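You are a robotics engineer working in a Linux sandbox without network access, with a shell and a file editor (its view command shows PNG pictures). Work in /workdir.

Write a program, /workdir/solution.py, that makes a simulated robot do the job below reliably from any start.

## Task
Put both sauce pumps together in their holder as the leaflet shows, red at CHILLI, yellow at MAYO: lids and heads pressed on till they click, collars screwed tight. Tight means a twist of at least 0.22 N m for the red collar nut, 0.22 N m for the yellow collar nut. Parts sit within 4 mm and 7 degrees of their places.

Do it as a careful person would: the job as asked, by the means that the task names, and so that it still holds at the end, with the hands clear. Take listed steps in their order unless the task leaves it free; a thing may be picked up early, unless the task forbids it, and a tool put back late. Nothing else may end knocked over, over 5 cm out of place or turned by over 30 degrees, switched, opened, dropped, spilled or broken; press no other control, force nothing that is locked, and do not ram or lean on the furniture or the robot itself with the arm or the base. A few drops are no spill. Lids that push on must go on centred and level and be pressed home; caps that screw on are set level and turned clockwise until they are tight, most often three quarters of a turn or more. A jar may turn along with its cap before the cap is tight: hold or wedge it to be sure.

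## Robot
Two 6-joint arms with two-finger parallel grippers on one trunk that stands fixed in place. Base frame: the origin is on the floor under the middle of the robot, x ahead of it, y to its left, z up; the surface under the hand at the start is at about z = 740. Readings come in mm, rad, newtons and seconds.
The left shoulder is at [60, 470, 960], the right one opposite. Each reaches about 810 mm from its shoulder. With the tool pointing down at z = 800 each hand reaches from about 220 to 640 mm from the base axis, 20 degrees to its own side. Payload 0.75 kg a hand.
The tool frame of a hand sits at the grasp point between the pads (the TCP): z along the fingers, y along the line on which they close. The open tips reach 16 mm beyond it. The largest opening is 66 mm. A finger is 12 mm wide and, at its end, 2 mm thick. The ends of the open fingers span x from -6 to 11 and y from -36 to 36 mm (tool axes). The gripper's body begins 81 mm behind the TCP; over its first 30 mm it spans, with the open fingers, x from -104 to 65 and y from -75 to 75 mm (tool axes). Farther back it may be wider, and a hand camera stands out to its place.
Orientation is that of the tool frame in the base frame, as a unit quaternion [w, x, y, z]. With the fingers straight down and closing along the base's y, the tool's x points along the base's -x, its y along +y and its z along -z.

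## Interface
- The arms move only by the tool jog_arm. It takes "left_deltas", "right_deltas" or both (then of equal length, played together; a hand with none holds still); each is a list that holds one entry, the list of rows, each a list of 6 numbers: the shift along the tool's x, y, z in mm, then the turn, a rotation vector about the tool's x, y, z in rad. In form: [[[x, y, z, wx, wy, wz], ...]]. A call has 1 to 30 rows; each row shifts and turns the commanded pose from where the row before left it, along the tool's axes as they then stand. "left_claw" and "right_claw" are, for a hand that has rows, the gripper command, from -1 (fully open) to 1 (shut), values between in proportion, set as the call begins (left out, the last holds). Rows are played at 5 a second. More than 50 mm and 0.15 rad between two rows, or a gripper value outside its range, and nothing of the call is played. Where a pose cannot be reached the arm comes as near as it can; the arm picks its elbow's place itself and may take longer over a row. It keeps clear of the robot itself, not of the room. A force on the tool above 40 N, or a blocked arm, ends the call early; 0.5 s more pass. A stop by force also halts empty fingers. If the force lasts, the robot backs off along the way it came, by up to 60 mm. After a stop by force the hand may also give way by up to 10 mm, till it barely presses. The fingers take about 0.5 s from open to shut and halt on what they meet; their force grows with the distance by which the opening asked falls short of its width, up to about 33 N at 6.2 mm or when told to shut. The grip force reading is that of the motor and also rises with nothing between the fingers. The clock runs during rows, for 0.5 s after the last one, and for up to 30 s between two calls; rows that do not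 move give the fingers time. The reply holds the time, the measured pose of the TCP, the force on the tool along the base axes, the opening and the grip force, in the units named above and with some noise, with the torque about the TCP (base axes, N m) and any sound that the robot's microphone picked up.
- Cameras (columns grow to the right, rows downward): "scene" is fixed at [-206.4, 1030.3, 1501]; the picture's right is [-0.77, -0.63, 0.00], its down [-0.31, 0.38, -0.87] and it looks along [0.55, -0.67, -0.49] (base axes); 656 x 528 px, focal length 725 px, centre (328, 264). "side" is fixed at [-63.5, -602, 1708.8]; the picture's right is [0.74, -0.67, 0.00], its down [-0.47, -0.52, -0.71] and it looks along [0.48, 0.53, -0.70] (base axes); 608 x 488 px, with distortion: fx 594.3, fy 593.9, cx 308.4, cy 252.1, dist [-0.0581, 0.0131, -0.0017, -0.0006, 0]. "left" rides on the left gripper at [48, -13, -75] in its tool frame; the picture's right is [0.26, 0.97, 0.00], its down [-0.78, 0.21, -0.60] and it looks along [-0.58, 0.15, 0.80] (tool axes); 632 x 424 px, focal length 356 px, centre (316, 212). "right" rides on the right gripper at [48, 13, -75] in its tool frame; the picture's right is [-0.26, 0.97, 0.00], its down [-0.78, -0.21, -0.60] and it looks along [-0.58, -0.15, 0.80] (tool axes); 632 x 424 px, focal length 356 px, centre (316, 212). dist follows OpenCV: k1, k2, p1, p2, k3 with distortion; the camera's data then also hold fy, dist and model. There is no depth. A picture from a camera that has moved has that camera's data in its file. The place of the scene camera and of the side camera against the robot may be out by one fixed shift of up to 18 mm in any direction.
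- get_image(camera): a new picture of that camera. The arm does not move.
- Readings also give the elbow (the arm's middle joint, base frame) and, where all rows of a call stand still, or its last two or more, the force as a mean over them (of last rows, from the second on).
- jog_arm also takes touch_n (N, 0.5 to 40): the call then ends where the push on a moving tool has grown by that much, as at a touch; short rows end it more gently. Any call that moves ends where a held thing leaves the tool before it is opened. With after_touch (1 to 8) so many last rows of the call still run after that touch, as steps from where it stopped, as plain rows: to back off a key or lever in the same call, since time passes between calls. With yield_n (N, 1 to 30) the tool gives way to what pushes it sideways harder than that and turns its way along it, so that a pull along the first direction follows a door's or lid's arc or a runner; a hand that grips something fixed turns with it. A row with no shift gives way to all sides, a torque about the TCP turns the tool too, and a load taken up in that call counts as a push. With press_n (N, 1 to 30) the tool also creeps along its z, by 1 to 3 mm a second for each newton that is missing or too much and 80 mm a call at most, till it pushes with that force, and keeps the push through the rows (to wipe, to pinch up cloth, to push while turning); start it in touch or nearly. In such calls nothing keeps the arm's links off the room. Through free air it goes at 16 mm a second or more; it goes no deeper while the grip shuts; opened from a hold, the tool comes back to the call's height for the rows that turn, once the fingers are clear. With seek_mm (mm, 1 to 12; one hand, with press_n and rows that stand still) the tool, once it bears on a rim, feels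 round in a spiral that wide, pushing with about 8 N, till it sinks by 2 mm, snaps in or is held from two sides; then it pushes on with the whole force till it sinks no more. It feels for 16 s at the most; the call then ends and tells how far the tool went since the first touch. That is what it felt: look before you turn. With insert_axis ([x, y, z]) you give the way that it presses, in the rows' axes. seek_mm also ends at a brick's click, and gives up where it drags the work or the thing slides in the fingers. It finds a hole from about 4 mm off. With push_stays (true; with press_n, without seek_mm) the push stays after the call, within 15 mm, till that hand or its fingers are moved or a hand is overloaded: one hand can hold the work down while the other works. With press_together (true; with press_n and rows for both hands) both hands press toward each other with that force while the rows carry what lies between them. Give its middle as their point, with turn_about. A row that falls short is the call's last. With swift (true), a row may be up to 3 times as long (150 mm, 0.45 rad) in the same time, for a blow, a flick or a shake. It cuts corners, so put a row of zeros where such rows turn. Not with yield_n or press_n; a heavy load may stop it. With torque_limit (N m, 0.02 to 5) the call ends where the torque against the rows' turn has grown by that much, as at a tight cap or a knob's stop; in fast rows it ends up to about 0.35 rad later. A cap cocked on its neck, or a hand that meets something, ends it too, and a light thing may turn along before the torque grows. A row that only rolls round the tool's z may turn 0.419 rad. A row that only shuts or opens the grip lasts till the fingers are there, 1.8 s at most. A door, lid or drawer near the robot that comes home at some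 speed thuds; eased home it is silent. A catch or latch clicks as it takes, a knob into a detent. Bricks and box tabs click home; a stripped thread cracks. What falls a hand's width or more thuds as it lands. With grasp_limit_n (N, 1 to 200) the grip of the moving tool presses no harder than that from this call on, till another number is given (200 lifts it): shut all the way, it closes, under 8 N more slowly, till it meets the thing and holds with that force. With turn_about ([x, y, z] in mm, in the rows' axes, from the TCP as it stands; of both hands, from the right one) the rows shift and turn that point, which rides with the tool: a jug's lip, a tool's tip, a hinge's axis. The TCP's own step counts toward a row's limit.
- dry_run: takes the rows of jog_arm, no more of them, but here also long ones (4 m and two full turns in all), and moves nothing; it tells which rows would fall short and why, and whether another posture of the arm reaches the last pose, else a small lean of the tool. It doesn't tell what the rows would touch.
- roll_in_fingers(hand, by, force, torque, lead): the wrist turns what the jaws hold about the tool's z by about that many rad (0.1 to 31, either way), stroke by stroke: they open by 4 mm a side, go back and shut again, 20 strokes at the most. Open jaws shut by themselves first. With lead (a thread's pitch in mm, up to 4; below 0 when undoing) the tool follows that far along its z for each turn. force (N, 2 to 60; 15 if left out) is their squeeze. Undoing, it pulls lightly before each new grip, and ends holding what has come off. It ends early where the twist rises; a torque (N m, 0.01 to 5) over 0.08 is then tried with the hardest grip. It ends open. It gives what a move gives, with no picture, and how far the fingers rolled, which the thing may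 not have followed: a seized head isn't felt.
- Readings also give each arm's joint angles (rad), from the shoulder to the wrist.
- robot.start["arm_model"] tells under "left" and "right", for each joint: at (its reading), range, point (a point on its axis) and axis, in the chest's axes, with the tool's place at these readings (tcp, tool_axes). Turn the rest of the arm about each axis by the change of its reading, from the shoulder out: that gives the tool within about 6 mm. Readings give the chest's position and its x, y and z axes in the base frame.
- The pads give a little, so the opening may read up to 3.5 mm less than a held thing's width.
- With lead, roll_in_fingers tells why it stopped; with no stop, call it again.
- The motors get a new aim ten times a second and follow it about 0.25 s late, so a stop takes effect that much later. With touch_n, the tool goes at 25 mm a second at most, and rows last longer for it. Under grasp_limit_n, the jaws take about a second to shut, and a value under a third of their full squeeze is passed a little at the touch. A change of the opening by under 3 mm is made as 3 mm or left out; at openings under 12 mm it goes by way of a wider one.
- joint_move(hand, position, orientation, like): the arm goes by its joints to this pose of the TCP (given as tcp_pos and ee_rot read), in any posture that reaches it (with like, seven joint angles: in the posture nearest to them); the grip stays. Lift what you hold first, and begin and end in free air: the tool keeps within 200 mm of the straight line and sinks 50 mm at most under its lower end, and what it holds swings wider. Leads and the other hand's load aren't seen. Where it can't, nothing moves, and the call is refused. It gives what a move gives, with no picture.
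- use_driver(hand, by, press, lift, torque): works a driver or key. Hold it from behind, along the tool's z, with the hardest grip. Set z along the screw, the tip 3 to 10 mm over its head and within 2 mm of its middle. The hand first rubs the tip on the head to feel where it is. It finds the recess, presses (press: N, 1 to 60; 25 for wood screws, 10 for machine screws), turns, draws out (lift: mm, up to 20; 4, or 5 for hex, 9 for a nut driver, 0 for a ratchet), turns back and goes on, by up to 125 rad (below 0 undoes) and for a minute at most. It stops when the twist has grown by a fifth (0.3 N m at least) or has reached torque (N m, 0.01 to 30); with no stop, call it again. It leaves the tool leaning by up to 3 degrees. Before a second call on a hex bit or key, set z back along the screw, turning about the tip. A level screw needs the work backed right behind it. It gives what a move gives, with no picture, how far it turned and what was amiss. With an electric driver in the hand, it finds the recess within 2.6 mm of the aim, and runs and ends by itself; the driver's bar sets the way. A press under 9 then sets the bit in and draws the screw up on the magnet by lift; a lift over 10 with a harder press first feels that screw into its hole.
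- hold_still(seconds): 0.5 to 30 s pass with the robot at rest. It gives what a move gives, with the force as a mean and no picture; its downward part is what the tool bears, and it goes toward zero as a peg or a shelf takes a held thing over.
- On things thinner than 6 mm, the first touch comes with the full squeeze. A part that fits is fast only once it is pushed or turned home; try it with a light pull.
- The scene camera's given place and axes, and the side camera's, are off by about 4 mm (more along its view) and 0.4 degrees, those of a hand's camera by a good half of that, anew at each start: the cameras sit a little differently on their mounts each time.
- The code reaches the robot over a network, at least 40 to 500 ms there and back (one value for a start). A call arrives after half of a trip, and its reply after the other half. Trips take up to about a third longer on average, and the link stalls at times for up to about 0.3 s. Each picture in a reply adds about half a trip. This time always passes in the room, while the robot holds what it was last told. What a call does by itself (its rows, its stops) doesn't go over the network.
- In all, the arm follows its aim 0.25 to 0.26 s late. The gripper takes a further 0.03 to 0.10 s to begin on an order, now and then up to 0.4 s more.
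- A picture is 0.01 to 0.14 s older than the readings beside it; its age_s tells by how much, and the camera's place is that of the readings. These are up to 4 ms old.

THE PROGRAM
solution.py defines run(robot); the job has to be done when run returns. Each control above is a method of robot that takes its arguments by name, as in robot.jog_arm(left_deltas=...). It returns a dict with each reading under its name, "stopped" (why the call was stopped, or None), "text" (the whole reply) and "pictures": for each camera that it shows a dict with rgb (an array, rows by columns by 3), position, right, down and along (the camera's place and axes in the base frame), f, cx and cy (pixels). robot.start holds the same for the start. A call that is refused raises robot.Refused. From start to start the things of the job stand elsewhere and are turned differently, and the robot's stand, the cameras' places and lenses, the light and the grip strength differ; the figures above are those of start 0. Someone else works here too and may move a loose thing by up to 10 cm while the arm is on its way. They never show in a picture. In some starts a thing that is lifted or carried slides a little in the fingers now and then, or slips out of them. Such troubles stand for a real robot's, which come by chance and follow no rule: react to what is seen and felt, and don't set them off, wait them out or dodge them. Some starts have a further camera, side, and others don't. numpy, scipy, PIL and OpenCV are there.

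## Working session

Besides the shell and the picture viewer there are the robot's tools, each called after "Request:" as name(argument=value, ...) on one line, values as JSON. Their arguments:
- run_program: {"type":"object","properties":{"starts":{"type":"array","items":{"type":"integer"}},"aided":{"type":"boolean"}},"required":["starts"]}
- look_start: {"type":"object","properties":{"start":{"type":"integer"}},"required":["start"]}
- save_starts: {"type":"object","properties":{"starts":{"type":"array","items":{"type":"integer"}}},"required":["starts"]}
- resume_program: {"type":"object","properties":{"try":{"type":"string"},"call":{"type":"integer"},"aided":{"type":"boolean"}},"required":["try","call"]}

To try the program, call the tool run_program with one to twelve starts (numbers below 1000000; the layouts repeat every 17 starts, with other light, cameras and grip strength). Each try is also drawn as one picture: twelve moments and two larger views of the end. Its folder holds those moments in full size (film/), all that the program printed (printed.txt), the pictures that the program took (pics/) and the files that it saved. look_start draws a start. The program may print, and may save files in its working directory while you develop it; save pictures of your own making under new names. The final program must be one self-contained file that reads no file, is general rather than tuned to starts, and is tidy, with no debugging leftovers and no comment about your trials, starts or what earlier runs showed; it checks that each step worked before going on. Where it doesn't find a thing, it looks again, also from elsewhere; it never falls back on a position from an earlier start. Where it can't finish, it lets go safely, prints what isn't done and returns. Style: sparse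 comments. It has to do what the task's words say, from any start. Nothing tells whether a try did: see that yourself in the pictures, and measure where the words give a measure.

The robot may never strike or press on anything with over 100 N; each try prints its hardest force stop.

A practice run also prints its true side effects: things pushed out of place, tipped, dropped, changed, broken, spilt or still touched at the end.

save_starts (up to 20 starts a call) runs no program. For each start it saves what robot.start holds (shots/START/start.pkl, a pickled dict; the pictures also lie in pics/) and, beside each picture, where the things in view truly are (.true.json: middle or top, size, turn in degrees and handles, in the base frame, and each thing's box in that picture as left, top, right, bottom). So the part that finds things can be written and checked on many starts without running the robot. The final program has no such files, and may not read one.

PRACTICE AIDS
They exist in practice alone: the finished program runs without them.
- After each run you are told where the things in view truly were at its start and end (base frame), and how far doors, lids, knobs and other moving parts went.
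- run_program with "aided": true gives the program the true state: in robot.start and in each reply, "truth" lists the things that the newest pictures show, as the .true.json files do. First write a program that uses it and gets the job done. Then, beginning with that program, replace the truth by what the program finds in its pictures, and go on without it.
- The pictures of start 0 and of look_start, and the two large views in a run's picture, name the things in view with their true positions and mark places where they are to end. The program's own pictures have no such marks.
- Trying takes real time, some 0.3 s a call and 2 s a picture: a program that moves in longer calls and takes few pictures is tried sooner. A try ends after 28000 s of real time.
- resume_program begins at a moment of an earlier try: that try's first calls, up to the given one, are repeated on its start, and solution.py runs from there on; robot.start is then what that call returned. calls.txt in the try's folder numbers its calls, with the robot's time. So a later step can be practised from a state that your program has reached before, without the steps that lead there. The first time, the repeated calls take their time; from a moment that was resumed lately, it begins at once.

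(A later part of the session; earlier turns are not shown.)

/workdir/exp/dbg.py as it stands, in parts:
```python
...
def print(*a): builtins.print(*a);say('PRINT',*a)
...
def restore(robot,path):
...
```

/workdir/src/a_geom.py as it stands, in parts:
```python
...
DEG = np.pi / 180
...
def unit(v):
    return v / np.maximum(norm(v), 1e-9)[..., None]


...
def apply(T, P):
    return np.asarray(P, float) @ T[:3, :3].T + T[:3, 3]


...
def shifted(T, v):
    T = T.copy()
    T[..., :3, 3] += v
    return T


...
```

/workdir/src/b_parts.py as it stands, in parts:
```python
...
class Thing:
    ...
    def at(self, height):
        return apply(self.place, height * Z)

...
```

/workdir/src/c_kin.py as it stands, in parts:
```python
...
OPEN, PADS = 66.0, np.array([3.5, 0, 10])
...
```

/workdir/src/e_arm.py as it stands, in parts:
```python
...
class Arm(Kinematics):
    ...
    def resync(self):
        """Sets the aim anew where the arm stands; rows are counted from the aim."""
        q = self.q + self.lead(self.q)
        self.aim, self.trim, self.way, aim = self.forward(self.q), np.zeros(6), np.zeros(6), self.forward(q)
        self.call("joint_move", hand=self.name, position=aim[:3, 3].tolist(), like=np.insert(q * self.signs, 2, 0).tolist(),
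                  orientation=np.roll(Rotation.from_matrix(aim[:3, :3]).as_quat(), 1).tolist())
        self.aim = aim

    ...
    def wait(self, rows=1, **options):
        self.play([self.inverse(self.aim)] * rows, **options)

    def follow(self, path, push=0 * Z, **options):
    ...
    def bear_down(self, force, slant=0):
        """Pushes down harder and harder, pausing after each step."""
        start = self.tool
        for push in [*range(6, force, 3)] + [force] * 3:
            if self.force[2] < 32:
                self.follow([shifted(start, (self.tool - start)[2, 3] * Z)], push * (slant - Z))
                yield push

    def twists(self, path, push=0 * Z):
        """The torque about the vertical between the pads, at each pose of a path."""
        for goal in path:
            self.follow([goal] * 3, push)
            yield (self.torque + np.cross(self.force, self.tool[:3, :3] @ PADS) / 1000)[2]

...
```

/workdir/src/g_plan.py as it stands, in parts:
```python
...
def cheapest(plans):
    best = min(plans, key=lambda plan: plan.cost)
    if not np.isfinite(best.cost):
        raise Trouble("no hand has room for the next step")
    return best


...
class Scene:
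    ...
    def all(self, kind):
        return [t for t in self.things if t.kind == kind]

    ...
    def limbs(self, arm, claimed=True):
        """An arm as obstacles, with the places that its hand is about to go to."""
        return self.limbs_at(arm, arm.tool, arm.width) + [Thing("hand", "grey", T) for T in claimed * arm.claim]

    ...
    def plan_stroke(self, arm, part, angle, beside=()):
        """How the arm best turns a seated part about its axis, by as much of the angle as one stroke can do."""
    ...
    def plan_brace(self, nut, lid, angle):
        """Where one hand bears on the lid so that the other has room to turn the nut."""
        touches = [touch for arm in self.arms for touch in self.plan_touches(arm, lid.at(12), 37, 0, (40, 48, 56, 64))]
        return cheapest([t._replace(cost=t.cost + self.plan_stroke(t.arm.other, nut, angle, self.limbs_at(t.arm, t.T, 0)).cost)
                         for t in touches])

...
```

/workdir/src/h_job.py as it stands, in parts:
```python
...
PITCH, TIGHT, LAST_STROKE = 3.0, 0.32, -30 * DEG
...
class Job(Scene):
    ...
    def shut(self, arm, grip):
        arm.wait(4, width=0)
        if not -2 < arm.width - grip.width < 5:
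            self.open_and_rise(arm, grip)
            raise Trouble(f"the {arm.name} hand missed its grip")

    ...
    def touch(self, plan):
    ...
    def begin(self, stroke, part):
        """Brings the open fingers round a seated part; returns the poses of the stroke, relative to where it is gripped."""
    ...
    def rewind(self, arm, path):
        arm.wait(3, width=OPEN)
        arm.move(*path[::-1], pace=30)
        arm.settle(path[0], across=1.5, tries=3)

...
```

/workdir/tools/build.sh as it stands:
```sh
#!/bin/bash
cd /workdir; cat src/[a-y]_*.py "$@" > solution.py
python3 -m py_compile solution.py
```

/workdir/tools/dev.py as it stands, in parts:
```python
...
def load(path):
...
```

```bash
cd /workdir && cat exp/dbg.py exp/x.py exp/head.py; cat tools/tw.py
```

```text
# ======== debugging only
import pickle, sys, time, traceback, builtins, resource
np.set_printoptions(suppress=True,linewidth=200,precision=1)
LOG=open('log.txt','w',buffering=1);DEPTH=[0];STATE=dict(truth=None,t=0,n=0,pics=0,fits=0);CALLS=[]
def say(*a): builtins.print(f"{STATE['n']:4d} "+' '*DEPTH[0],*a,file=LOG)
def print(*a): builtins.print(*a);say('PRINT',*a)
def extra(r): return [t for t in r['text'].split('\n') if not t.startswith(('time','left_','right_','chest','left joints','right joints','stop'))]
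def lean_of(a): return angle_between(a.tool[:3,2],-Z)/DEG
def truth_of(t):
    c=[x for x in STATE['truth'] or [] if x['name'].endswith(t.kind) and (t.colour not in WELLS or x['name'].startswith(t.colour))]
    if not c: return ''
    x=min(c,key=lambda x:norm(np.array(x['centre'])-t.middle));return f"truth d{np.array(x['centre'])-t.middle} y{x['yaw']:.0f} t{x['tilt']}"
_call=Arm.call
def call(self,control,**k):
    r=_call(self,control,**k);STATE.update(t=r['time'])
    if r.get('truth'): STATE['truth']=r['truth']
    if control=='get_image': return r
    if extra(r) or r['stopped']: say('!!',self.name,control,r['stopped'],extra(r),self.tool[:3,3],self.width)
    CALLS.append(dict(n=STATE['n'],h=self.name,aim=self.inverse(self.aim),q=self.q,F=self.force,M=self.torque,t=r['time'],w=self.width,way=self.way,trim=self.trim.copy(),by=[f.name for f in traceback.extract_stack()[-9:-2] if f.name!='g']))
    if STATE.get('verbose'): say('  >',self.tool[:3,3],self.force,self.torque*100,self.width,*[truth_of(t) for t in STATE['verbose']])
    return r
Arm.call=call
_look=Arm.look
def look(self):
    v=_look(self);v.n=STATE['n'];return v
Arm.look=look
def pack(v): return dict(n=v.n,h=v.arm.name,q=v.q,mount=v.mount,f=v.f,centre=v.centre,other_q=v.other_q,clear=cv2.imencode('.png',v.clear)[1])
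def crop(v,ts,things,n=300):
    t=ts[0];u=v.project(apply(v.frame_of(t)@t.T,t.shape.hull));u=np.clip(u,0,[632,424]);c=(u.min(0)+u.max(0))/2;s=n/((u.max(0)-u.min(0)).max()*1.3+70)
    M=np.array([[-s,0,n/2+s*c[0]],[0,-s,n/2+s*c[1]]]);o=cv2.warpAffine((255*(v.rgb[...,::-1]/255)**.7).astype(np.uint8),M,(n,n),flags=cv2.INTER_CUBIC)
    for t,col in zip(ts,[(0,255,0)]+[(255,255,0)]*9):
        for x in v.outline(t,things,6)[1]: cv2.circle(o,tuple(np.rint((M[:,:2]@x+M[:,2])*16).astype(int)),11,col,-1,cv2.LINE_AA,4)
    cv2.putText(o,str(v.n),(3,14),0,.5,(255,0,255),1);return o
def snapshot(tag,ts,views,before):
    J=STATE['job'];os.makedirs('dbg',exist_ok=True);name=f"dbg/{STATE['n']:04d}_{tag}_{ts[0].kind}"
    if views: cv2.imwrite(name+'.jpg',np.hstack([crop(v,ts,J.things) for v in views[:3]]))
    pickle.dump(dict(views=[pack(v) for v in views],errors=[a.errors for a in J.arms],cast=[a.cast for a in J.arms],drift=[a.drift for a in J.arms],ts=[J.things.index(t) for t in ts],before=before,
        things=[(t.kind,t.colour,t.T,t.hand and t.hand.name) for t in J.things],truth=STATE['truth']),open(name+'.pkl','wb'))
_fit,_match=fit,match
def fit(spreads,views,*a,**k):
    by=sys._getframe(1).f_code.co_name;r=_fit(spreads,views,*a,**k)
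    if by=='track': by=sys._getframe(2).f_code.co_name
    if by not in('match','recognise'):
        B=STATE['before'];J=STATE['job']
        say('fit',' | '.join(f"{t.kind} {r[t][0]:.2f}/{r[t][1]:.0f} d{offset(t.T,B[J.things.index(t)])/[1,1,1,DEG,DEG,DEG]}" for t in spreads),'slack',*[v.slack[:3] for v in views]);snapshot(by,list(spreads),views,B)
        if STATE['truth']: say('   ',' | '.join(f"{t.kind} T{angle_between(t.axis,Z)/DEG:.0f} {truth_of(t)}" for t in spreads))
    return r
def match(t,spread,views,*a,**k):
    by=sys._getframe(1).f_code.co_name;b=t.T;r=_match(t,spread,views,*a,**k)
    if by!='best':
        say(f'match {t} {r:.2f} d{offset(t.T,b)/[1,1,1,DEG,DEG,DEG]}',truth_of(t))
        if by=='confirm': snapshot(by,[t],views,STATE['before'])
    return r
_gl=gleams
def gleams(k,b,v):
    q=np.quantile;o=[]
    def f(*a): o.append(q(*a));return o[-1]
    np.quantile=f
    try: _gl('ball',b,v);_gl('spring',b,v)
    finally: np.quantile=q
    say('gleams',k,[round(float(x),2) for x in o]);return _gl(k,b,v)
def wrap_method(cls,name,after=None):
    f=getattr(cls,name)
    def g(self,*a,**k):
        if name=='install' and a[0].kind==globals().get('STOP_AT'): raise Trouble('stop')
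        if name in('install','feed','fasten','insert','tighten'): save(self,name)
        if cls.__name__=='Job': STATE['job']=self;STATE['before']=[t.T for t in self.things]
        args=' '.join(x.name if isinstance(x,Arm) else str(x) for x in a if isinstance(x,(Arm,Thing,str,int,float)))
        if not after: say(name,args,f"[t={STATE['t']:.0f}]" if DEPTH[0]==0 else '')
        DEPTH[0]+=1;n=STATE['n']
        if name in VERBOSE:
            t=a[0] if isinstance(a[0],Thing) else a[0].held;STATE['verbose']=[x for x in self.things if t and x.colour==t.colour and x.kind in(t.kind,'lid')]
        try: r=f(self,*a,**k)
        finally:
            DEPTH[0]-=1
            if name in VERBOSE: STATE['verbose']=None
        if after: say(name,args,f"({STATE['n']-n})",after(self,a,k,r))
        return r
    setattr(cls,name,g)
VERBOSE=('tighten','press')
for _n in 'install fasten locate take set_down insert feed press screw tighten survey back_off press_home aim_spout'.split():
    if hasattr(Job,_n): wrap_method(Job,_n)
wrap_method(Job,'inspect',lambda s,a,k,r:f'lean {lean_of(a[0]):.0f}')
wrap_method(Job,'confirm',lambda s,a,k,r:r)
wrap_method(Job,'check_seat',lambda s,a,k,r:f'{r} {offset(a[1].T,a[2].seat(a[1].kind))/[1,1,1,DEG,DEG,DEG]}')
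wrap_method(Job,'begin',lambda s,a,k,r:f'{a[0].arm.name} {a[0].angle/DEG:.0f} lean {lean_of(a[0].arm):.0f}')
wrap_method(Job,'touch',lambda s,a,k,r:f'{a[0].arm.name} lean {lean_of(a[0].arm):.0f}')
wrap_method(Job,'shut',lambda s,a,k,r:a[0].width)
wrap_method(Arm,'dip',lambda s,a,k,r:f'{r:.1f} F{s.force} '+(truth_of(s.held) if s.held else ''))
wrap_method(Job,'reach_round',lambda s,a,k,r:f'lean {lean_of(a[0]):.0f} miss {a[0].miss(a[1],10*Z)[:3]}')
wrap_method(Arm,'settle',lambda s,a,k,r:s.miss(a[0],a[1] if len(a)>1 else 16*Z)/[1,1,1,DEG,DEG,DEG])
wrap_method(Arm,'descend',lambda s,a,k,r:f'{s.miss(a[0],a[1])[:3]} F{s.force} '+(truth_of(s.held) if s.held else ''))
wrap_method(Search,'best',lambda s,a,k,r:f'{r} {r.middle} {np.round(sorted(-100*f[0] for f in r.note)[:3])}' if r else None)
def save(J,tag):
    os.makedirs('state',exist_ok=True)
    pickle.dump(dict(arms=[{k:v for k,v in vars(a).items() if k not in('other','held','robot')} for a in J.arms],
        things=[(t.kind,t.colour,t.T,t.sure,t.hand and t.hand.name,t.grip and tuple(t.grip)) for t in J.things],fast=[t.fast for t in J.things],
        pumps=[{k:J.things.index(t) for k,t in p.parts.items()} for p in J.pumps]),open(f"state/{STATE['n']}_{tag}.pkl",'wb'))
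def restore(robot,path):
    D=pickle.load(open('/workdir/'+path,'rb'));robot.start=pickle.load(open('/workdir/shots/2/start.pkl','rb'));J=Job(robot);A={a.name:a for a in J.arms}
    for a,d in zip(J.arms,D['arms']): vars(a).update(d)
    for k,c,T,sure,h,g in D['things']:
        t=Thing(k,c,T);t.sure,t.hand,t.grip=sure,A.get(h),g and Grip(*g);J.things.append(t)
        if h: A[h].held=t
    for t,f in zip(J.things,D.get('fast',())): t.fast=f
    J.holder=J.all('holder')[0];J.pumps=[Pump(c,J.holder) for c in WELLS]
    for p,d in zip(J.pumps,D['pumps']): p.parts={k:J.things[i] for k,i in d.items()}
    STATE.update(n=int(path.split('/')[-1].split('_')[0]),job=J,before=[t.T for t in J.things]);return J
class Counted:
    def __init__(s,robot): s.real,s.start,s.Refused=robot,robot.start,robot.Refused
    def __getattr__(s,name):
        def f(**k):
            STATE['n']+=1;return getattr(s.real,name)(**k)
        return f
_run=run
def run(robot):
    robot=Counted(robot)
    if globals().get('RESUME') and _run.__name__=='run':
        J=restore(robot,RESUME);J.take_stock=lambda:None;globals()['Job']=lambda r:J
    try: _run(robot)
    except Exception as e: say(traceback.format_exc());builtins.print("CRASH",repr(e))
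    finally:
        pickle.dump(CALLS,open('calls.pkl','wb'));say(f"END t={STATE['t']:.0f} cpu={time.process_time():.0f} mem={resource.getrusage(0).ru_maxrss//1024}")
_bo=Job.back_off;TR=[0]
def back_off(self,*a):
    TR[0]+=1
    if TR[0]>9 or STATE['n']>2600: raise SystemError('too many troubles')
    _bo(self,*a)
Job.back_off=back_off
def _run(robot):
    J=restore(robot,'runs/037_start11/state/1390_feed.pkl');arm=J.arms[0];pump=J.pumps[0];part=arm.held
    for a in J.arms: a.resync()
    def tr(tag): builtins.print(tag,f'{part.tilt/DEG:.1f}',truth_of(part)[7:],truth_of(pump.parts['plunger'])[-8:])
    def press(self,a,t,f):
        if not a.held: tr('before');p(self,a,t,f);tr('pressed');return
        T=a.tool;c=t.at(7)
        for ang in (8,6,3):
            a.move(turned(T,rot(ang*DEG*unit(T[:3,0]*[1,1,0])),c));a.settle(turned(T,rot(ang*DEG*unit(T[:3,0]*[1,1,0])),c),t.T[:3,3],depth=4,tries=2);p(self,a,t,21);tr(ang)
            if a.clicked: break
    p=Job.press;Job.press=press;Job.hover=lambda *a:None
    cs=Job.check_seat
    def check(*a): r=cs(*a);tr('seen');return r
    Job.check_seat=check
    J.insert(arm,pump);tr('released')
    J.fasten(arm,part,pump);tr('end')
import sys; sys.path.insert(0,'tools')
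from dev import *
import re
d=sys.argv[1];A=mkarms();D=pickle.load(open(sorted(glob.glob(f'runs/{d}/dbg/*.pkl'))[-1],'rb'));L={}
for a,e in zip(A.values(),D['errors']): a.errors=e
for l in open(f'runs/{d}/log.txt'):
    w=l.split()
    if len(w)>1 and w[1]=='>': L[int(w[0])]=[int(x) for x in re.findall(r' y(-?\d+)',l)]
    if len(w)>1 and w[1] in('begin','touch'): L[-int(w[0])]=' '.join(w)
row=[];k=0
for c in pickle.load(open(f'runs/{d}/calls.pkl','rb')):
    if 'twists' in c['by']:
        R=A[c['h']].true_tool(c['q'])[:3,:3];row.append((c['n'],int(100*(c['M']+np.cross(c['F'],R@PADS)/1000)[2]),c['w'],c['F']))
    elif row:
        print(row[0][0],row[-1][2],*[r[1] for r in row],'lid,nut',L.get(row[0][0]-1),L.get(row[-1][0]),row[-1][3].round());row=[];k+=1
        if k>=int(sys.argv[2]): break
    if 'bear_down' in c['by'] and 'tighten' in c['by']: print(c['F'].round(),end='')
    if -c['n'] in L: print(L[-c['n']])
```

```bash
cd /workdir && ls runs/045_start205 && cat runs/045_start205/printed.txt | head -20 && python3 tools/tw.py 045_start205 14 | cut -c1-220
```

```text
calls.pkl
calls.txt
dbg
film
film.png
log.txt
pics
printed.txt
solution.py
state
the barrel slipped out of the fingers; trying again
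the red nut does not go home; trying again
The red pump is assembled.
The yellow pump is assembled.
1006 begin red nut (10) right -90 lean 24
1121 touch (14) left lean 41
[ 0. -1.  9.][ 2. -2. 15.][-1.  4. 16.][ 3. -5. 12.][-1.  3. 20.][-2.  3. 23.][-3.  3. 25.][-2.  2. 24.]1141 begin red nut (12) right -20 lean 40
1142 65.7 6 14 16 7 11 0 10 8 lid,nut [-180, 177] [-180, 177] [ 5.  2. -1.]
1155 49.8 25 30 32 31 35 34 37 38 lid,nut [-180, 177] [175, 164] [10.  6.  2.]
1190 touch (16) left lean 49
[ 2. -2.  9.][ 2. -4. 13.][-0.  2. 14.][-2.  3. 16.][ 2. -2. 15.][-1.  1. 24.][-2.  2. 27.][-2.  1. 27.]1212 begin red nut (14) right -30 lean 40
1213 66.0 3 9 7 10 9 6 7 8 10 7 7 lid,nut [175, 164] [175, 164] [ 5.  2. -2.]
1228 49.8 -5 28 28 27 30 30 25 25 24 26 26 lid,nut [175, 164] [149, 135] [3. 0. 3.]
1268 touch (18) left lean 41
[1. 0. 9.][ 1.  0. 13.][-3.  2. 17.][ 2. -5. 12.][ 3. -4. 14.][ 1. -1. 18.][-0.  1. 25.][-0.  0. 25.]1282 begin red nut (6) right -20 lean 40
1283 65.7 -1 9 5 15 9 15 12 12 lid,nut [149, 136] [149, 136] [ 5.  3. -1.]
1295 51.0 16 38 40 37 36 40 41 44 lid,nut [149, 135] [138, 124] [9. 6. 1.]
1334 touch (20) left lean 49
[ 1. -3.  9.][ 0. -2. 12.][-1.  2. 14.][-1.  3. 16.][-1.  1. 20.][ 1. -3. 25.][ 1. -4. 26.][-1. -1. 28.]1355 begin red nut (13) right -30 lean 40
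1356 66.0 1 9 12 9 6 10 9 5 8 5 5 lid,nut [139, 124] [139, 125] [ 5.  3. -2.]
1371 49.5 21 22 29 21 24 25 28 28 25 24 30 lid,nut [140, 125] [120, 105] [6. 4. 1.]
1410 touch (17) left lean 40
[ 1. -1. 12.][-1.  1. 12.][-2.  2. 14.][-3.  3. 17.][ 2. -3. 24.][ 2. -6. 27.][ 2. -4. 28.][ 2. -3. 28.]1427 begin red nut (9) right -30 lean 48
1428 65.4 10 11 12 11 7 14 12 10 11 13 9 lid,nut [121, 105] [121, 106] [ 4.  2. -2.]
1444 49.5 18 32 38 47 40 40 38 39 lid,nut [121, 106] [102, 86] [5. 2. 3.]
1480 touch (17) left lean 49
[-0.  0.  8.][-1.  1. 14.][-1.  1. 18.][-2.  3. 20.][-1.  3. 24.][-2.  4. 27.][ 1. -3. 17.][-2.  3. 26.]1500 begin red nut (12) right -30 lean 40
1501 65.7 1 4 2 6 8 5 8 8 6 8 7 lid,nut [102, 86] [102, 86] [ 6.  2. -1.]
1515 50.4 14 25 30 31 28 25 27 27 lid,nut [102, 87] [89, 73] [7. 4. 3.]
1553 touch (19) left lean 41
[ 1. -1.  8.][-1.  1. 12.][-0.  1. 18.][ 0.  2. 19.][-2.  3. 26.][-0.  0. 27.][ 2. -3. 27.][ 1. -2. 29.]1568 begin red nut (7) right -20 lean 40
1569 60.0 -3 10 13 13 13 9 9 12 lid,nut [90, 74] [90, 74] [ 4.  2. -1.]
1581 51.0 14 37 33 43 42 41 40 lid,nut [90, 74] [80, 63] [5. 5. 0.]
```

```bash
cd /workdir && cat src/c_kin.py; sed -n 1,110p src/a_geom.py
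```

```text
# ---------------------------------------------------------------- arm and hand model

UPPER_ARM, FOREARM, HAND = np.array([59.55, 0, 300]), 300.0, 199.8
JOINT_LOW = np.array([-160, -60, 27, -158, 12, -158]) * DEG
JOINT_HIGH = np.array([160, 67, 160, 158, 122, 158]) * DEG
OPEN, PADS = 66.0, np.array([3.5, 0, 10])
# Sections of a finger: z, its x range, and its inner and outer y beyond half the opening.
FINGER = np.array([(16.5, 0, 8.5, 0, 1.5), (0, -8, 11, 1.4, 8.5), (-20, -17, 15, 3.1, 17), (-33, -23, 19, 4.2, 22),
                   (-41, -26, 27, 4.9, 24.5), (-50, -30, 29.5, 5.7, 26.5), (-59, -26, 25, 6.5, 27), (-75, -22, 19, 6.5, 27)])
HAND_BODY = [Box((-25, -76, -102), (18, 76, -74)), Box((18, -36, -125), (68, 36, -70)),
             Box((-112, -25, -138), (-35, 25, -92)), Box((-40, -32, -230), (30, 32, -100))]
SHAPES["hand"] = Shape(*HAND_BODY, Box((-30, -60, -75), (30, 60, -20)), Box((-17, -45, -20), (15, 45, 17)))
SHAPES["fist"] = Shape(*HAND_BODY, Box((-30, -27, -75), (30, 27, -20)), Box((-17, -17, -20), (15, 17, 0)), Box((-8, -9, 0), (11, 9, 17)))
SHAPES["forearm"] = Shape(tube(0, 45, -30, FOREARM))
SHAPES["trunk"] = Shape(Box((-500, -700, 0), (180, 700, 840)))


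def finger_sections(width, side):
    return np.array([[(x, side * (width / 2 + y), z) for x in (x0, x1) for y in (y0, y1)] for z, x0, x1, y0, y1 in FINGER])


class Kinematics:
    """One arm. errors: six joint offsets, two sags under the hand's weight, six for the camera's mount.

    drift is what is left of the hand's error at the place where it is fitting a part.
    """

    SPREAD = np.r_[np.array([1, 0.5, 0.5, 3, 3, 3, 0.2, 0.2]) * DEG, [1.5] * 3, [0.2 * DEG] * 3]

    def __init__(self, shoulder):
        self.shoulder = np.asarray(shoulder, float)
        self.errors, self.drift, self.q = np.zeros(14), np.zeros(3), np.zeros(6)

    @property
    def tool(self):
        return self.true_tool(self.q)

    def links(self, q):
        upper = rot(q[0] * Z) @ rot(q[1] * Y)
        fore = upper @ rot(q[2] * Y)
        elbow = self.shoulder + upper @ UPPER_ARM
        return elbow, elbow + FOREARM * fore[:, 2], fore @ rot(q[3] * Z) @ rot(q[4] * Y) @ rot(q[5] * Z)

    def forward(self, q):
        _, wrist, R = self.links(q)
        return pose(wrist + HAND * R[:, 2], R)

    def inverse(self, T):
        """Joint angles for one pose or a stack of poses; out of reach, the elbow comes out straight."""
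        x, y, z = np.moveaxis(T[..., :3, 3] - HAND * T[..., :3, 2] - self.shoulder, -1, 0)
        upper, crook = norm(UPPER_ARM), np.arctan2(UPPER_ARM[0], UPPER_ARM[2])
        bend = np.arccos(np.clip((x * x + y * y + z * z - upper ** 2 - FOREARM ** 2) / (2 * upper * FOREARM), -1, 1))
        rise = np.arctan2(np.hypot(x, y), z) - np.arctan2(FOREARM * np.sin(bend), upper + FOREARM * np.cos(bend))
        yaw, pitch = np.arctan2(y, x), np.asarray(rise + bend)[..., None]
        side = heading(yaw + np.pi / 2)
        along = heading(yaw) * np.sin(pitch) + Z * np.cos(pitch)
        M = np.stack([np.cross(side, along), side, along], -2) @ T[..., :3, :3]
        return np.stack([yaw, rise - crook, bend + crook, np.arctan2(M[..., 1, 2], M[..., 0, 2]),
                         np.arccos(np.clip(M[..., 2, 2], -1, 1)), np.arctan2(M[..., 2, 1], -M[..., 2, 0])], -1)

    def strain(self, T):
        """A cost for coming near the joints' limits, infinite beyond them."""
        q = self.inverse(T) - self.errors[:6]
        margin = np.minimum(q - JOINT_LOW, JOINT_HIGH - q) / DEG
        return np.where(margin > 0, np.exp(-np.abs(margin) / [8, 3, 12, 8, 8, 8]), np.inf) @ [1, 1, 2.5, 1, 1, 1]

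    def joint_errors(self, q, errors=None):
        errors = self.errors if errors is None else errors
        elbow, wrist, R = self.links(q)
        weight = np.cross(Z, R[:, 2])
        loads = weight @ unit(wrist - elbow), weight @ R @ rot(-q[5] * Z)[:, 1]
        return errors[:6] + np.r_[0, 0, 0, errors[6:8] * loads, 0]

    def true_tool(self, q, errors=None):
        return shifted(self.forward(q + self.joint_errors(q, errors)), self.drift)

    def true_camera(self, q, mount, errors=None):
        errors = self.errors if errors is None else errors
        return self.true_tool(q, errors) @ nudged(mount, errors[8:])

    def jacobian(self, q):
        T = self.forward(q)
        return np.array([offset(self.forward(q + 1e-4 * d), T) for d in np.eye(6)]).T / 1e-4
"""Assembles the twin sauce pump with two arms, guided by the hand cameras. Units: mm, rad, N."""
import os

os.environ.setdefault("OPENBLAS_NUM_THREADS", "1")

import collections
import contextlib
import functools
import itertools
import re

import cv2
import numpy as np
from scipy import ndimage
from scipy.sparse.csgraph import dijkstra
from scipy.spatial.transform import Rotation

cv2.setNumThreads(1)

DEG = np.pi / 180
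X, Y, Z = np.eye(3)
TABLE = 740.0


# ---------------------------------------------------------------- geometry

def norm(v):
    return np.sqrt(np.einsum("...i,...i", v, v))


def unit(v):
    return v / np.maximum(norm(v), 1e-9)[..., None]


def rot(v):
    return cv2.Rodrigues(np.asarray(v, float))[0]


def yaws(degrees):
    return np.array([rot(angle * DEG * Z) for angle in degrees])


def rotvec(R):
    return Rotation.from_matrix(R).as_rotvec()


def heading(angle):
    return np.stack([np.cos(angle), np.sin(angle), np.zeros_like(angle, float)], -1)


def bearing(v):
    return np.arctan2(v[1], v[0])


def wrap(angle):
    return (angle + np.pi) % (2 * np.pi) - np.pi


def angle_between(a, b):
    return np.arccos(np.clip(unit(a) @ unit(b), -1, 1))


def swing(a, b):
    """The smallest rotation that takes direction a to direction b."""
    return rot(unit(np.cross(a, b + 1e-7 * X)) * angle_between(a, b))


def pose(p=(0, 0, 0), R=None):
    T = np.eye(4)
    T[:3, 3] = p
    if R is not None:
        T[:3, :3] = R
    return T


def inv(T):
    return pose(-T[:3, :3].T @ T[:3, 3], T[:3, :3].T)


def apply(T, P):
    return np.asarray(P, float) @ T[:3, :3].T + T[:3, 3]


def unapply(T, P):
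    return (P - T[:3, 3]) @ T[:3, :3]


def shifted(T, v):
    T = T.copy()
    T[..., :3, 3] += v
    return T


def turned(T, R, about):
    return pose(about + R @ (T[:3, 3] - about), R @ T[:3, :3])


def nudged(T, d):
    return pose(T[:3, 3] + d[:3], rot(d[3:]) @ T[:3, :3])


def offset(T, origin):
    return np.r_[T[:3, 3] - origin[:3, 3], rotvec(T[:3, :3] @ origin[:3, :3].T)]


def separation(a, b):
    step = offset(a, b)
    return max(norm(step[:3]), 280 * norm(step[3:]))
```

```bash
cd /workdir && cat > /tmp/y.py <<'E'
import pickle,glob,sys
last=None
for f in sorted(glob.glob(f'runs/{sys.argv[1]}/dbg/*.pkl')):
    n=int(f.split('/')[-1][:4])
    if not int(sys.argv[2])<=n<=int(sys.argv[3]): continue
    T=pickle.load(open(f,'rb'))['truth']
    o={x['name']:(round(x['yaw']),x['tilt']) for x in T if x['name'] in('red jar','red lid','red nut','red collar nut','holder')}
    if o!=last: print(n,o)
    last=o
print(T[0])
E
python3 /tmp/y.py 045_start205 1090 1480 | cut -c1-200; sed -n '/ tighten/,+3p' runs/045_start205/log.txt | head -8 | cut -c1-200
```

```text
1107 {'red collar nut': (176, 0)}
1133 {'red collar nut': (177, 1)}
1174 {'red collar nut': (164, 0)}
1202 {'red collar nut': (164, 1)}
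1250 {'red collar nut': (135, 0)}
1280 {'red collar nut': (136, 1)}
1314 {'red collar nut': (124, 0)}
1346 {'red collar nut': (124, 1)}
1393 {'red collar nut': (105, 0)}
1422 {'red collar nut': (105, 1)}
1463 {'red collar nut': (86, 0)}
{'name': 'twin pump holder', 'centre': [502.0, -10.0, 767.0], 'size': [236.0, 120.0, 55.0], 'yaw': 89.0, 'tilt': 0, 'foot_top_z': [740.0, 795.0]}
1107    tighten red nut 
1108        > [ 450.  -108.6 1063.4] [4.1 5.6 1.7] [  2. -10.  -3.] 65.7 truth d[-2.9 -3.4 -0.4] y180 t0 truth d[-3.1 -3.7 -0. ] y176 t0
1110        > [ 328.3 -481.  1038.9] [ 3.6 -0.3  1.2] [-3. -2. -4.] 65.7 truth d[-2.9 -3.4 -0.4] y180 t0 truth d[-3.1 -3.7 -0. ] y176 t0
1111        > [ 327.9 -481.  1038.4] [ 1.4 -0.4  0.8] [3. 6. 0.] 65.7 truth d[-2.9 -3.4 -0.4] y180 t0 truth d[-3.1 -3.7 -0. ] y176 t0
1174    tighten red nut 
1176        > [ 329.5 -478.9 1039.3] [2.1 0.1 1.9] [6. 5. 3.] 66.0 truth d[-3.8 -3.8 -0.7] y175 t0 truth d[-3.8 -3.4 -0.2] y164 t0
1177        > [ 329.1 -478.9 1039.9] [0.7 0.7 1.1] [-3. -2.  0.] 66.0 truth d[-3.8 -3.8 -0.7] y175 t0 truth d[-3.8 -3.4 -0.2] y164 t0
1178        > [463.9 -38.7 983.4] [ 0.5 -0.3 -1.6] [-8. -5.  1.] 65.7 truth d[-3.8 -3.8 -0.7] y175 t0 truth d[-3.8 -3.4 -0.2] y164 t0
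```

```bash
cd /workdir && cat > exp/tight.py <<'E'
def _run(robot):
    J=restore(robot,'runs/045_start205/state/1107_tighten.pkl');pump=J.pumps[0];nut=[t for t in J.all('nut') if t.colour=='red'][0]
    P=builtins.print
    for a in J.arms: a.resync()
    def tr(): return ' '.join(f"{x['name'][-3:]} {x['yaw']:.0f}/{x['tilt']} {x['centre'][0]:.0f},{x['centre'][1]:.0f}" for x in STATE['truth'] if (x['name'].startswith('red') and x['name'][-3:] in('jar','lid','nut')) or 'holder' in x['name'])
    brace = J.plan_brace(nut, pump.parts["lid"], LAST_STROKE);b=brace.arm
    arm, outward = b.other, unit((brace.T[:3, 3] - nut.at(0)) * [1, 1, 0]);tang=np.cross(Z,outward);B=np.array([outward,tang,Z])
    J.touch(brace);P('touch',B@b.force,outward)
    list(b.bear_down(21, 0.12 * tang - 0.1 * outward))
    stroke = cheapest([J.plan_stroke(arm, nut, LAST_STROKE, J.limbs(b))])
    path = shifted(J.begin(stroke, nut), nut.at(14));P(stroke.angle/DEG)
    friction = list(arm.twists(path))
    def st(): return f"{tr()} tip{B@(apply(b.tool,[4,0,16])-nut.at(0))} F{B@b.force} Fa{B@arm.force}"
    def trial(tag,push):
        J.rewind(arm,path);P(tag,st());J.shut(arm,stroke.grip)
        for k,(r,i) in enumerate(zip(arm.twists(path,push),friction)):
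            if k%2: P(f'  {r-i:.2f}',st())
    trial('plain',-5*Z)
    trial('push15',-15*Z)
    arm.wait(3,width=OPEN)
    start=b.tool
    for p in (24,27,30,30): b.follow([shifted(start,(b.tool-start)[2,3]*Z)],p*(0.12*tang-Z))
    trial('brace30',-5*Z)
E
tools/build.sh exp/dbg.py exp/tight.py
```

```text
(no output)
```

Request:
resume_program(try="045_start205", call=1107, aided=true)

```text
start 205: the program ran to its end; ended at 2099 s after 78 calls; force stops 1, the hardest at 42 N; side effects: none; picture: runs/046_start205/film.png
truly, at the start (base frame, mm): twin pump holder middle [502.0, -10.0, 767.0], turned 89.0 degrees; red banded jar middle [661.0, 421.0, 803.0], turned -90.0 degrees; pump barrel middle [567.0, 460.0, 765.0], turned 117.0 degrees; valve ball middle [385.0, 311.0, 747.0], turned -54.0 degrees; return spring middle [566.0, 295.0, 772.0], turned -90.0 degrees; red plunger middle [540.0, -334.0, 786.0], turned 64.0 degrees; yellow banded jar middle [661.0, -269.0, 803.0], turned -90.0 degrees; pump barrel middle [566.0, -255.0, 812.0], turned -90.0 degrees; valve ball middle [404.0, -298.0, 747.0], turned 128.0 degrees; return spring middle [538.0, -385.0, 772.0], turned -145.0 degrees; yellow plunger middle [511.0, 372.0, 786.0], turned -62.0 degrees; red jar lid middle [678.0, -384.0, 763.0], turned -109.0 degrees; red collar nut middle [466.0, 433.0, 759.0], turned -90.0 degrees; red spout head middle [378.0, 234.0, 753.0], turned -84.0 degrees; yellow jar lid middle [652.0, 314.0, 762.0], turned 100.0 degrees; yellow collar nut middle [492.0, -252.0, 759.0], turned 65.0 degrees
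truly, at the end (base frame, mm): twin pump holder middle [502.0, -10.0, 767.0], turned 89.0 degrees; red banded jar middle [500.0, -69.0, 803.0], turned -137.0 degrees; pump barrel middle [505.0, 48.0, 823.0], turned -56.0 degrees; valve ball middle [505.0, 48.0, 829.0], turned -116.0 degrees; return spring middle [505.0, 47.0, 848.0], turned -177.0 degrees; red plunger middle [500.0, -70.0, 910.0], turned 8.0 degrees; yellow banded jar middle [504.0, 48.0, 803.0], turned -79.0 degrees; pump barrel middle [500.0, -70.0, 823.0], turned 150.0 degrees; return spring middle [499.0, -70.0, 848.0], turned 108.0 degrees; yellow plunger middle [505.0, 48.0, 910.0], turned -11.0 degrees; red jar lid middle [500.0, -69.0, 865.0], turned 165.0 degrees; red collar nut middle [500.0, -69.0, 881.0], turned 151.0 degrees; red spout head middle [378.0, 234.0, 753.0], turned -84.0 degrees; yellow jar lid middle [504.0, 48.0, 865.0], turned 76.0 degrees; yellow collar nut middle [496.0, -245.0, 759.0], turned 64.0 degrees; yellow spout head middle [464.0, -361.0, 761.0], turned 99.0 degrees
touch [ 2.  -0.7  5.4] [-0.9  0.5  0. ]
-20.0
plain der 89/0 502,-10 jar -132/1 500,-69 lid 180/1 499,-69 nut 176/1 499,-68 tip[33.   2.2 -2.3] F[ 2.  -1.1 26.2] Fa[3.4 5.5 0.1]
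  0.12 der 89/0 502,-10 jar -133/0 500,-69 lid 179/0 500,-69 nut 174/0 500,-69 tip[32.6  1.4 -2.2] F[ 0.7 -0.8 26.5] Fa[-2.5 -4.3  4.5]
  0.26 der 89/0 502,-10 jar -134/0 500,-69 lid 177/0 500,-69 nut 168/0 500,-69 tip[32.4  0.4 -2.1] F[ 2.2 -2.2 27.2] Fa[-3.5 -4.4  3.1]
  0.24 der 89/0 502,-10 jar -134/0 500,-69 lid 176/0 500,-69 nut 165/0 500,-69 tip[32.3 -0.5 -2.2] F[ 2.3 -3.3 29.1] Fa[-2.4 -5.8  2.9]
  0.12 der 89/0 502,-10 jar -135/0 500,-69 lid 175/0 500,-69 nut 164/0 500,-69 tip[32.2 -0.8 -2.2] F[ 3.9 -3.  29.1] Fa[-3.8 -9.4  1.8]
push15 der 89/0 502,-10 jar -135/0 500,-69 lid 175/0 500,-69 nut 164/0 500,-69 tip[32.2 -1.4 -2.2] F[ 2.8 -1.4 27.7] Fa[4.7 5.7 0.3]
  0.26 der 89/0 502,-10 jar -135/0 501,-69 lid 173/0 500,-69 nut 162/0 500,-69 tip[31.6 -2.8 -2.4] F[ 1.7 -2.2 28. ] Fa[-1.6 -1.6 14.9]
  0.28 der 89/0 502,-10 jar -136/0 501,-69 lid 170/0 501,-69 nut 157/0 500,-69 tip[31.2 -4.5 -2.5] F[ 3.5 -3.1 28.8] Fa[-2.6 -4.9 14.7]
  0.27 der 89/0 502,-10 jar -138/0 501,-69 lid 166/0 501,-69 nut 152/0 501,-69 tip[30.4 -7.  -2.4] F[ 3.1 -3.  29.4] Fa[-2.8 -5.5 13.1]
  0.30 der 89/0 502,-10 jar -139/0 501,-69 lid 163/0 501,-69 nut 148/0 501,-69 tip[29.8 -8.9 -2.3] F[ 3.2 -3.9 29. ] Fa[ -4.3 -10.1  11.1]
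CRASH Trouble('stopped in row 2 (left hand): the force on the tool passed its limit at 42 N (the readings are from after the stop); the commanded pose is now the measured one')
```

```bash
cd /workdir && cat > exp/tight.py <<'E'
def _run(robot):
    J=restore(robot,'runs/045_start205/state/1107_tighten.pkl');pump=J.pumps[0];nut=[t for t in J.all('nut') if t.colour=='red'][0]
    P=builtins.print
    for a in J.arms: a.resync()
    def tr(): return ' '.join(f"{x['name'][-3:]} {x['yaw']:.0f}/{x['tilt']}" for x in STATE['truth'] if (x['name'].startswith('red') and x['name'][-3:] in('jar','lid','nut')) or 'holder' in x['name'])
    brace = J.plan_brace(nut, pump.parts["lid"], LAST_STROKE);b=brace.arm
    arm, outward = b.other, unit((brace.T[:3, 3] - nut.at(0)) * [1, 1, 0]);tang=np.cross(Z,outward);B=np.array([outward,tang,Z])
    J.touch(brace)
    list(b.bear_down(18, 0))
    start=b.tool
    stroke = cheapest([J.plan_stroke(arm, nut, LAST_STROKE, J.limbs(b))])
    path = shifted(J.begin(stroke, nut), nut.at(14));P(stroke.angle/DEG)
    friction = list(arm.twists(path))
    def st(): return f"{tr()} tip{B@(apply(b.tool,[4,0,16])-nut.at(0))} F{B@b.force}"
    def trial(T):
        J.rewind(arm,path);J.shut(arm,stroke.grip)
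        for s in (.5,1): b.follow([start],s*T*tang-18*Z)
        P(T,st())
        for k,(r,i) in enumerate(zip(arm.twists(path,-5*Z),friction)):
            P(f'  {r-i:.2f}',st() if k%2 else '',end='\n'*(k%2))
        for s in (.5,0): b.follow([start],s*T*tang-18*Z)
        P('   rel',st())
    for T in (8,11,14): trial(T)
E
tools/build.sh exp/dbg.py exp/tight.py
```

```text
(no output)
```

Request:
resume_program(try="045_start205", call=1107, aided=true)

```text
start 205: the program ran to its end; ended at 2121 s after 92 calls; force stops 0; side effects: sp lid red is still touched; sp collar red is still touched; picture: runs/047_start205/film.png
truly, at the start (base frame, mm): twin pump holder middle [502.0, -10.0, 767.0], turned 89.0 degrees; red banded jar middle [661.0, 421.0, 803.0], turned -90.0 degrees; pump barrel middle [567.0, 460.0, 765.0], turned 117.0 degrees; valve ball middle [385.0, 311.0, 747.0], turned -54.0 degrees; return spring middle [566.0, 295.0, 772.0], turned -90.0 degrees; red plunger middle [540.0, -334.0, 786.0], turned 64.0 degrees; yellow banded jar middle [661.0, -269.0, 803.0], turned -90.0 degrees; pump barrel middle [566.0, -255.0, 812.0], turned -90.0 degrees; valve ball middle [404.0, -298.0, 747.0], turned 128.0 degrees; return spring middle [538.0, -385.0, 772.0], turned -145.0 degrees; yellow plunger middle [511.0, 372.0, 786.0], turned -62.0 degrees; red jar lid middle [678.0, -384.0, 763.0], turned -109.0 degrees; red collar nut middle [466.0, 433.0, 759.0], turned -90.0 degrees; red spout head middle [378.0, 234.0, 753.0], turned -84.0 degrees; yellow jar lid middle [652.0, 314.0, 762.0], turned 100.0 degrees; yellow collar nut middle [492.0, -252.0, 759.0], turned 65.0 degrees
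truly, at the end (base frame, mm): twin pump holder middle [502.0, -10.0, 767.0], turned 89.0 degrees; red banded jar middle [500.0, -68.0, 804.0], turned -137.0 degrees; pump barrel middle [505.0, 48.0, 823.0], turned -56.0 degrees; red plunger middle [497.0, -68.0, 911.0], turned 7.0 degrees; yellow banded jar middle [504.0, 48.0, 803.0], turned -79.0 degrees; yellow plunger middle [505.0, 47.0, 910.0], turned -11.0 degrees; red jar lid middle [499.0, -68.0, 866.0], turned 164.0 degrees; red collar nut middle [498.0, -67.0, 881.0], turned 146.0 degrees; red spout head middle [378.0, 234.0, 753.0], turned -84.0 degrees; yellow jar lid middle [504.0, 48.0, 865.0], turned 76.0 degrees; yellow collar nut middle [496.0, -245.0, 759.0], turned 64.0 degrees; yellow spout head middle [464.0, -361.0, 761.0], turned 99.0 degrees; sauce pump leaflet middle [721.0, 20.0, 873.0], turned -91.0 degrees; draining tray middle [568.0, -318.0, 766.0], turned -92.0 degrees; draining tray middle [566.0, 364.0, 766.0], turned -90.0 degrees
-20.0
8 der 89/0 jar -131/2 lid -179/2 nut 178/2 tip[33.6  2.7 -1.9] F[-5.6 -3.8 15.2]
  -0.04   0.23 der 89/0 jar -132/1 lid -180/1 nut 175/1 tip[33.6  3.6 -1.8] F[-7.8 -1.6 14. ]
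  0.20   0.20 der 89/0 jar -134/1 lid 178/1 nut 170/1 tip[33.6  3.3 -1.8] F[-7.  -2.4 13.8]
  0.20   0.37 der 89/0 jar -135/1 lid 176/1 nut 166/1 tip[33.6  2.4 -2.2] F[-5.5 -2.7 14.3]
  0.14   0.19 der 89/0 jar -135/1 lid 176/1 nut 165/1 tip[33.5  2.6 -2.1] F[-5.9 -2.4 14.1]
   rel der 89/0 jar -135/1 lid 175/1 nut 165/1 tip[33.8  2.4 -2.4] F[-4.  -0.  22.3]
11 der 89/0 jar -133/1 lid 177/1 nut 167/1 tip[32.2  2.8 -2.4] F[  6.1 -10.2  22.7]
  0.13   0.53 der 89/0 jar -134/1 lid 176/1 nut 164/1 tip[31.3  3.1 -2.2] F[ 6.4 -9.4 23.2]
  0.49   0.61 der 89/0 jar -134/1 lid 175/1 nut 159/1 tip[31.1  1.7 -2.3] F[  6.8 -10.6  25.2]
  0.54   0.59 der 89/0 jar -135/1 lid 173/1 nut 157/1 tip[30.7  0.8 -2.3] F[  6.1 -10.   25.5]
  0.55   0.51 der 89/0 jar -135/1 lid 171/1 nut 155/1 tip[30.3 -0.3 -2.1] F[  7.8 -10.2  25.1]
   rel der 89/0 jar -135/1 lid 171/1 nut 155/1 tip[33.  -1.2 -2.3] F[ 2.  -2.2 20.1]
14 der 89/0 jar -134/1 lid 172/1 nut 156/1 tip[30.6  1.5 -1.6] F[ 2.7 -9.1 22.8]
  0.41   0.55 der 89/0 jar -135/0 lid 172/1 nut 155/1 tip[30.   2.6 -2. ] F[ 3.8 -9.6 24.9]
  0.59   0.59 der 89/0 jar -135/1 lid 170/1 nut 153/1 tip[30.   2.1 -2. ] F[  5.2 -10.7  26.3]
  0.56   0.64 der 89/0 jar -136/1 lid 167/1 nut 150/1 tip[29.6  1.2 -1.9] F[ 3.  -9.7 25.2]
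  0.53   0.57 der 89/0 jar -136/1 lid 165/1 nut 147/1 tip[29.4 -0.  -1.9] F[  3.7 -10.7  24.8]
   rel der 89/0 jar -137/1 lid 164/1 nut 146/1 tip[31.6 -1.  -2.1] F[-8.   2.3 24.1]
```

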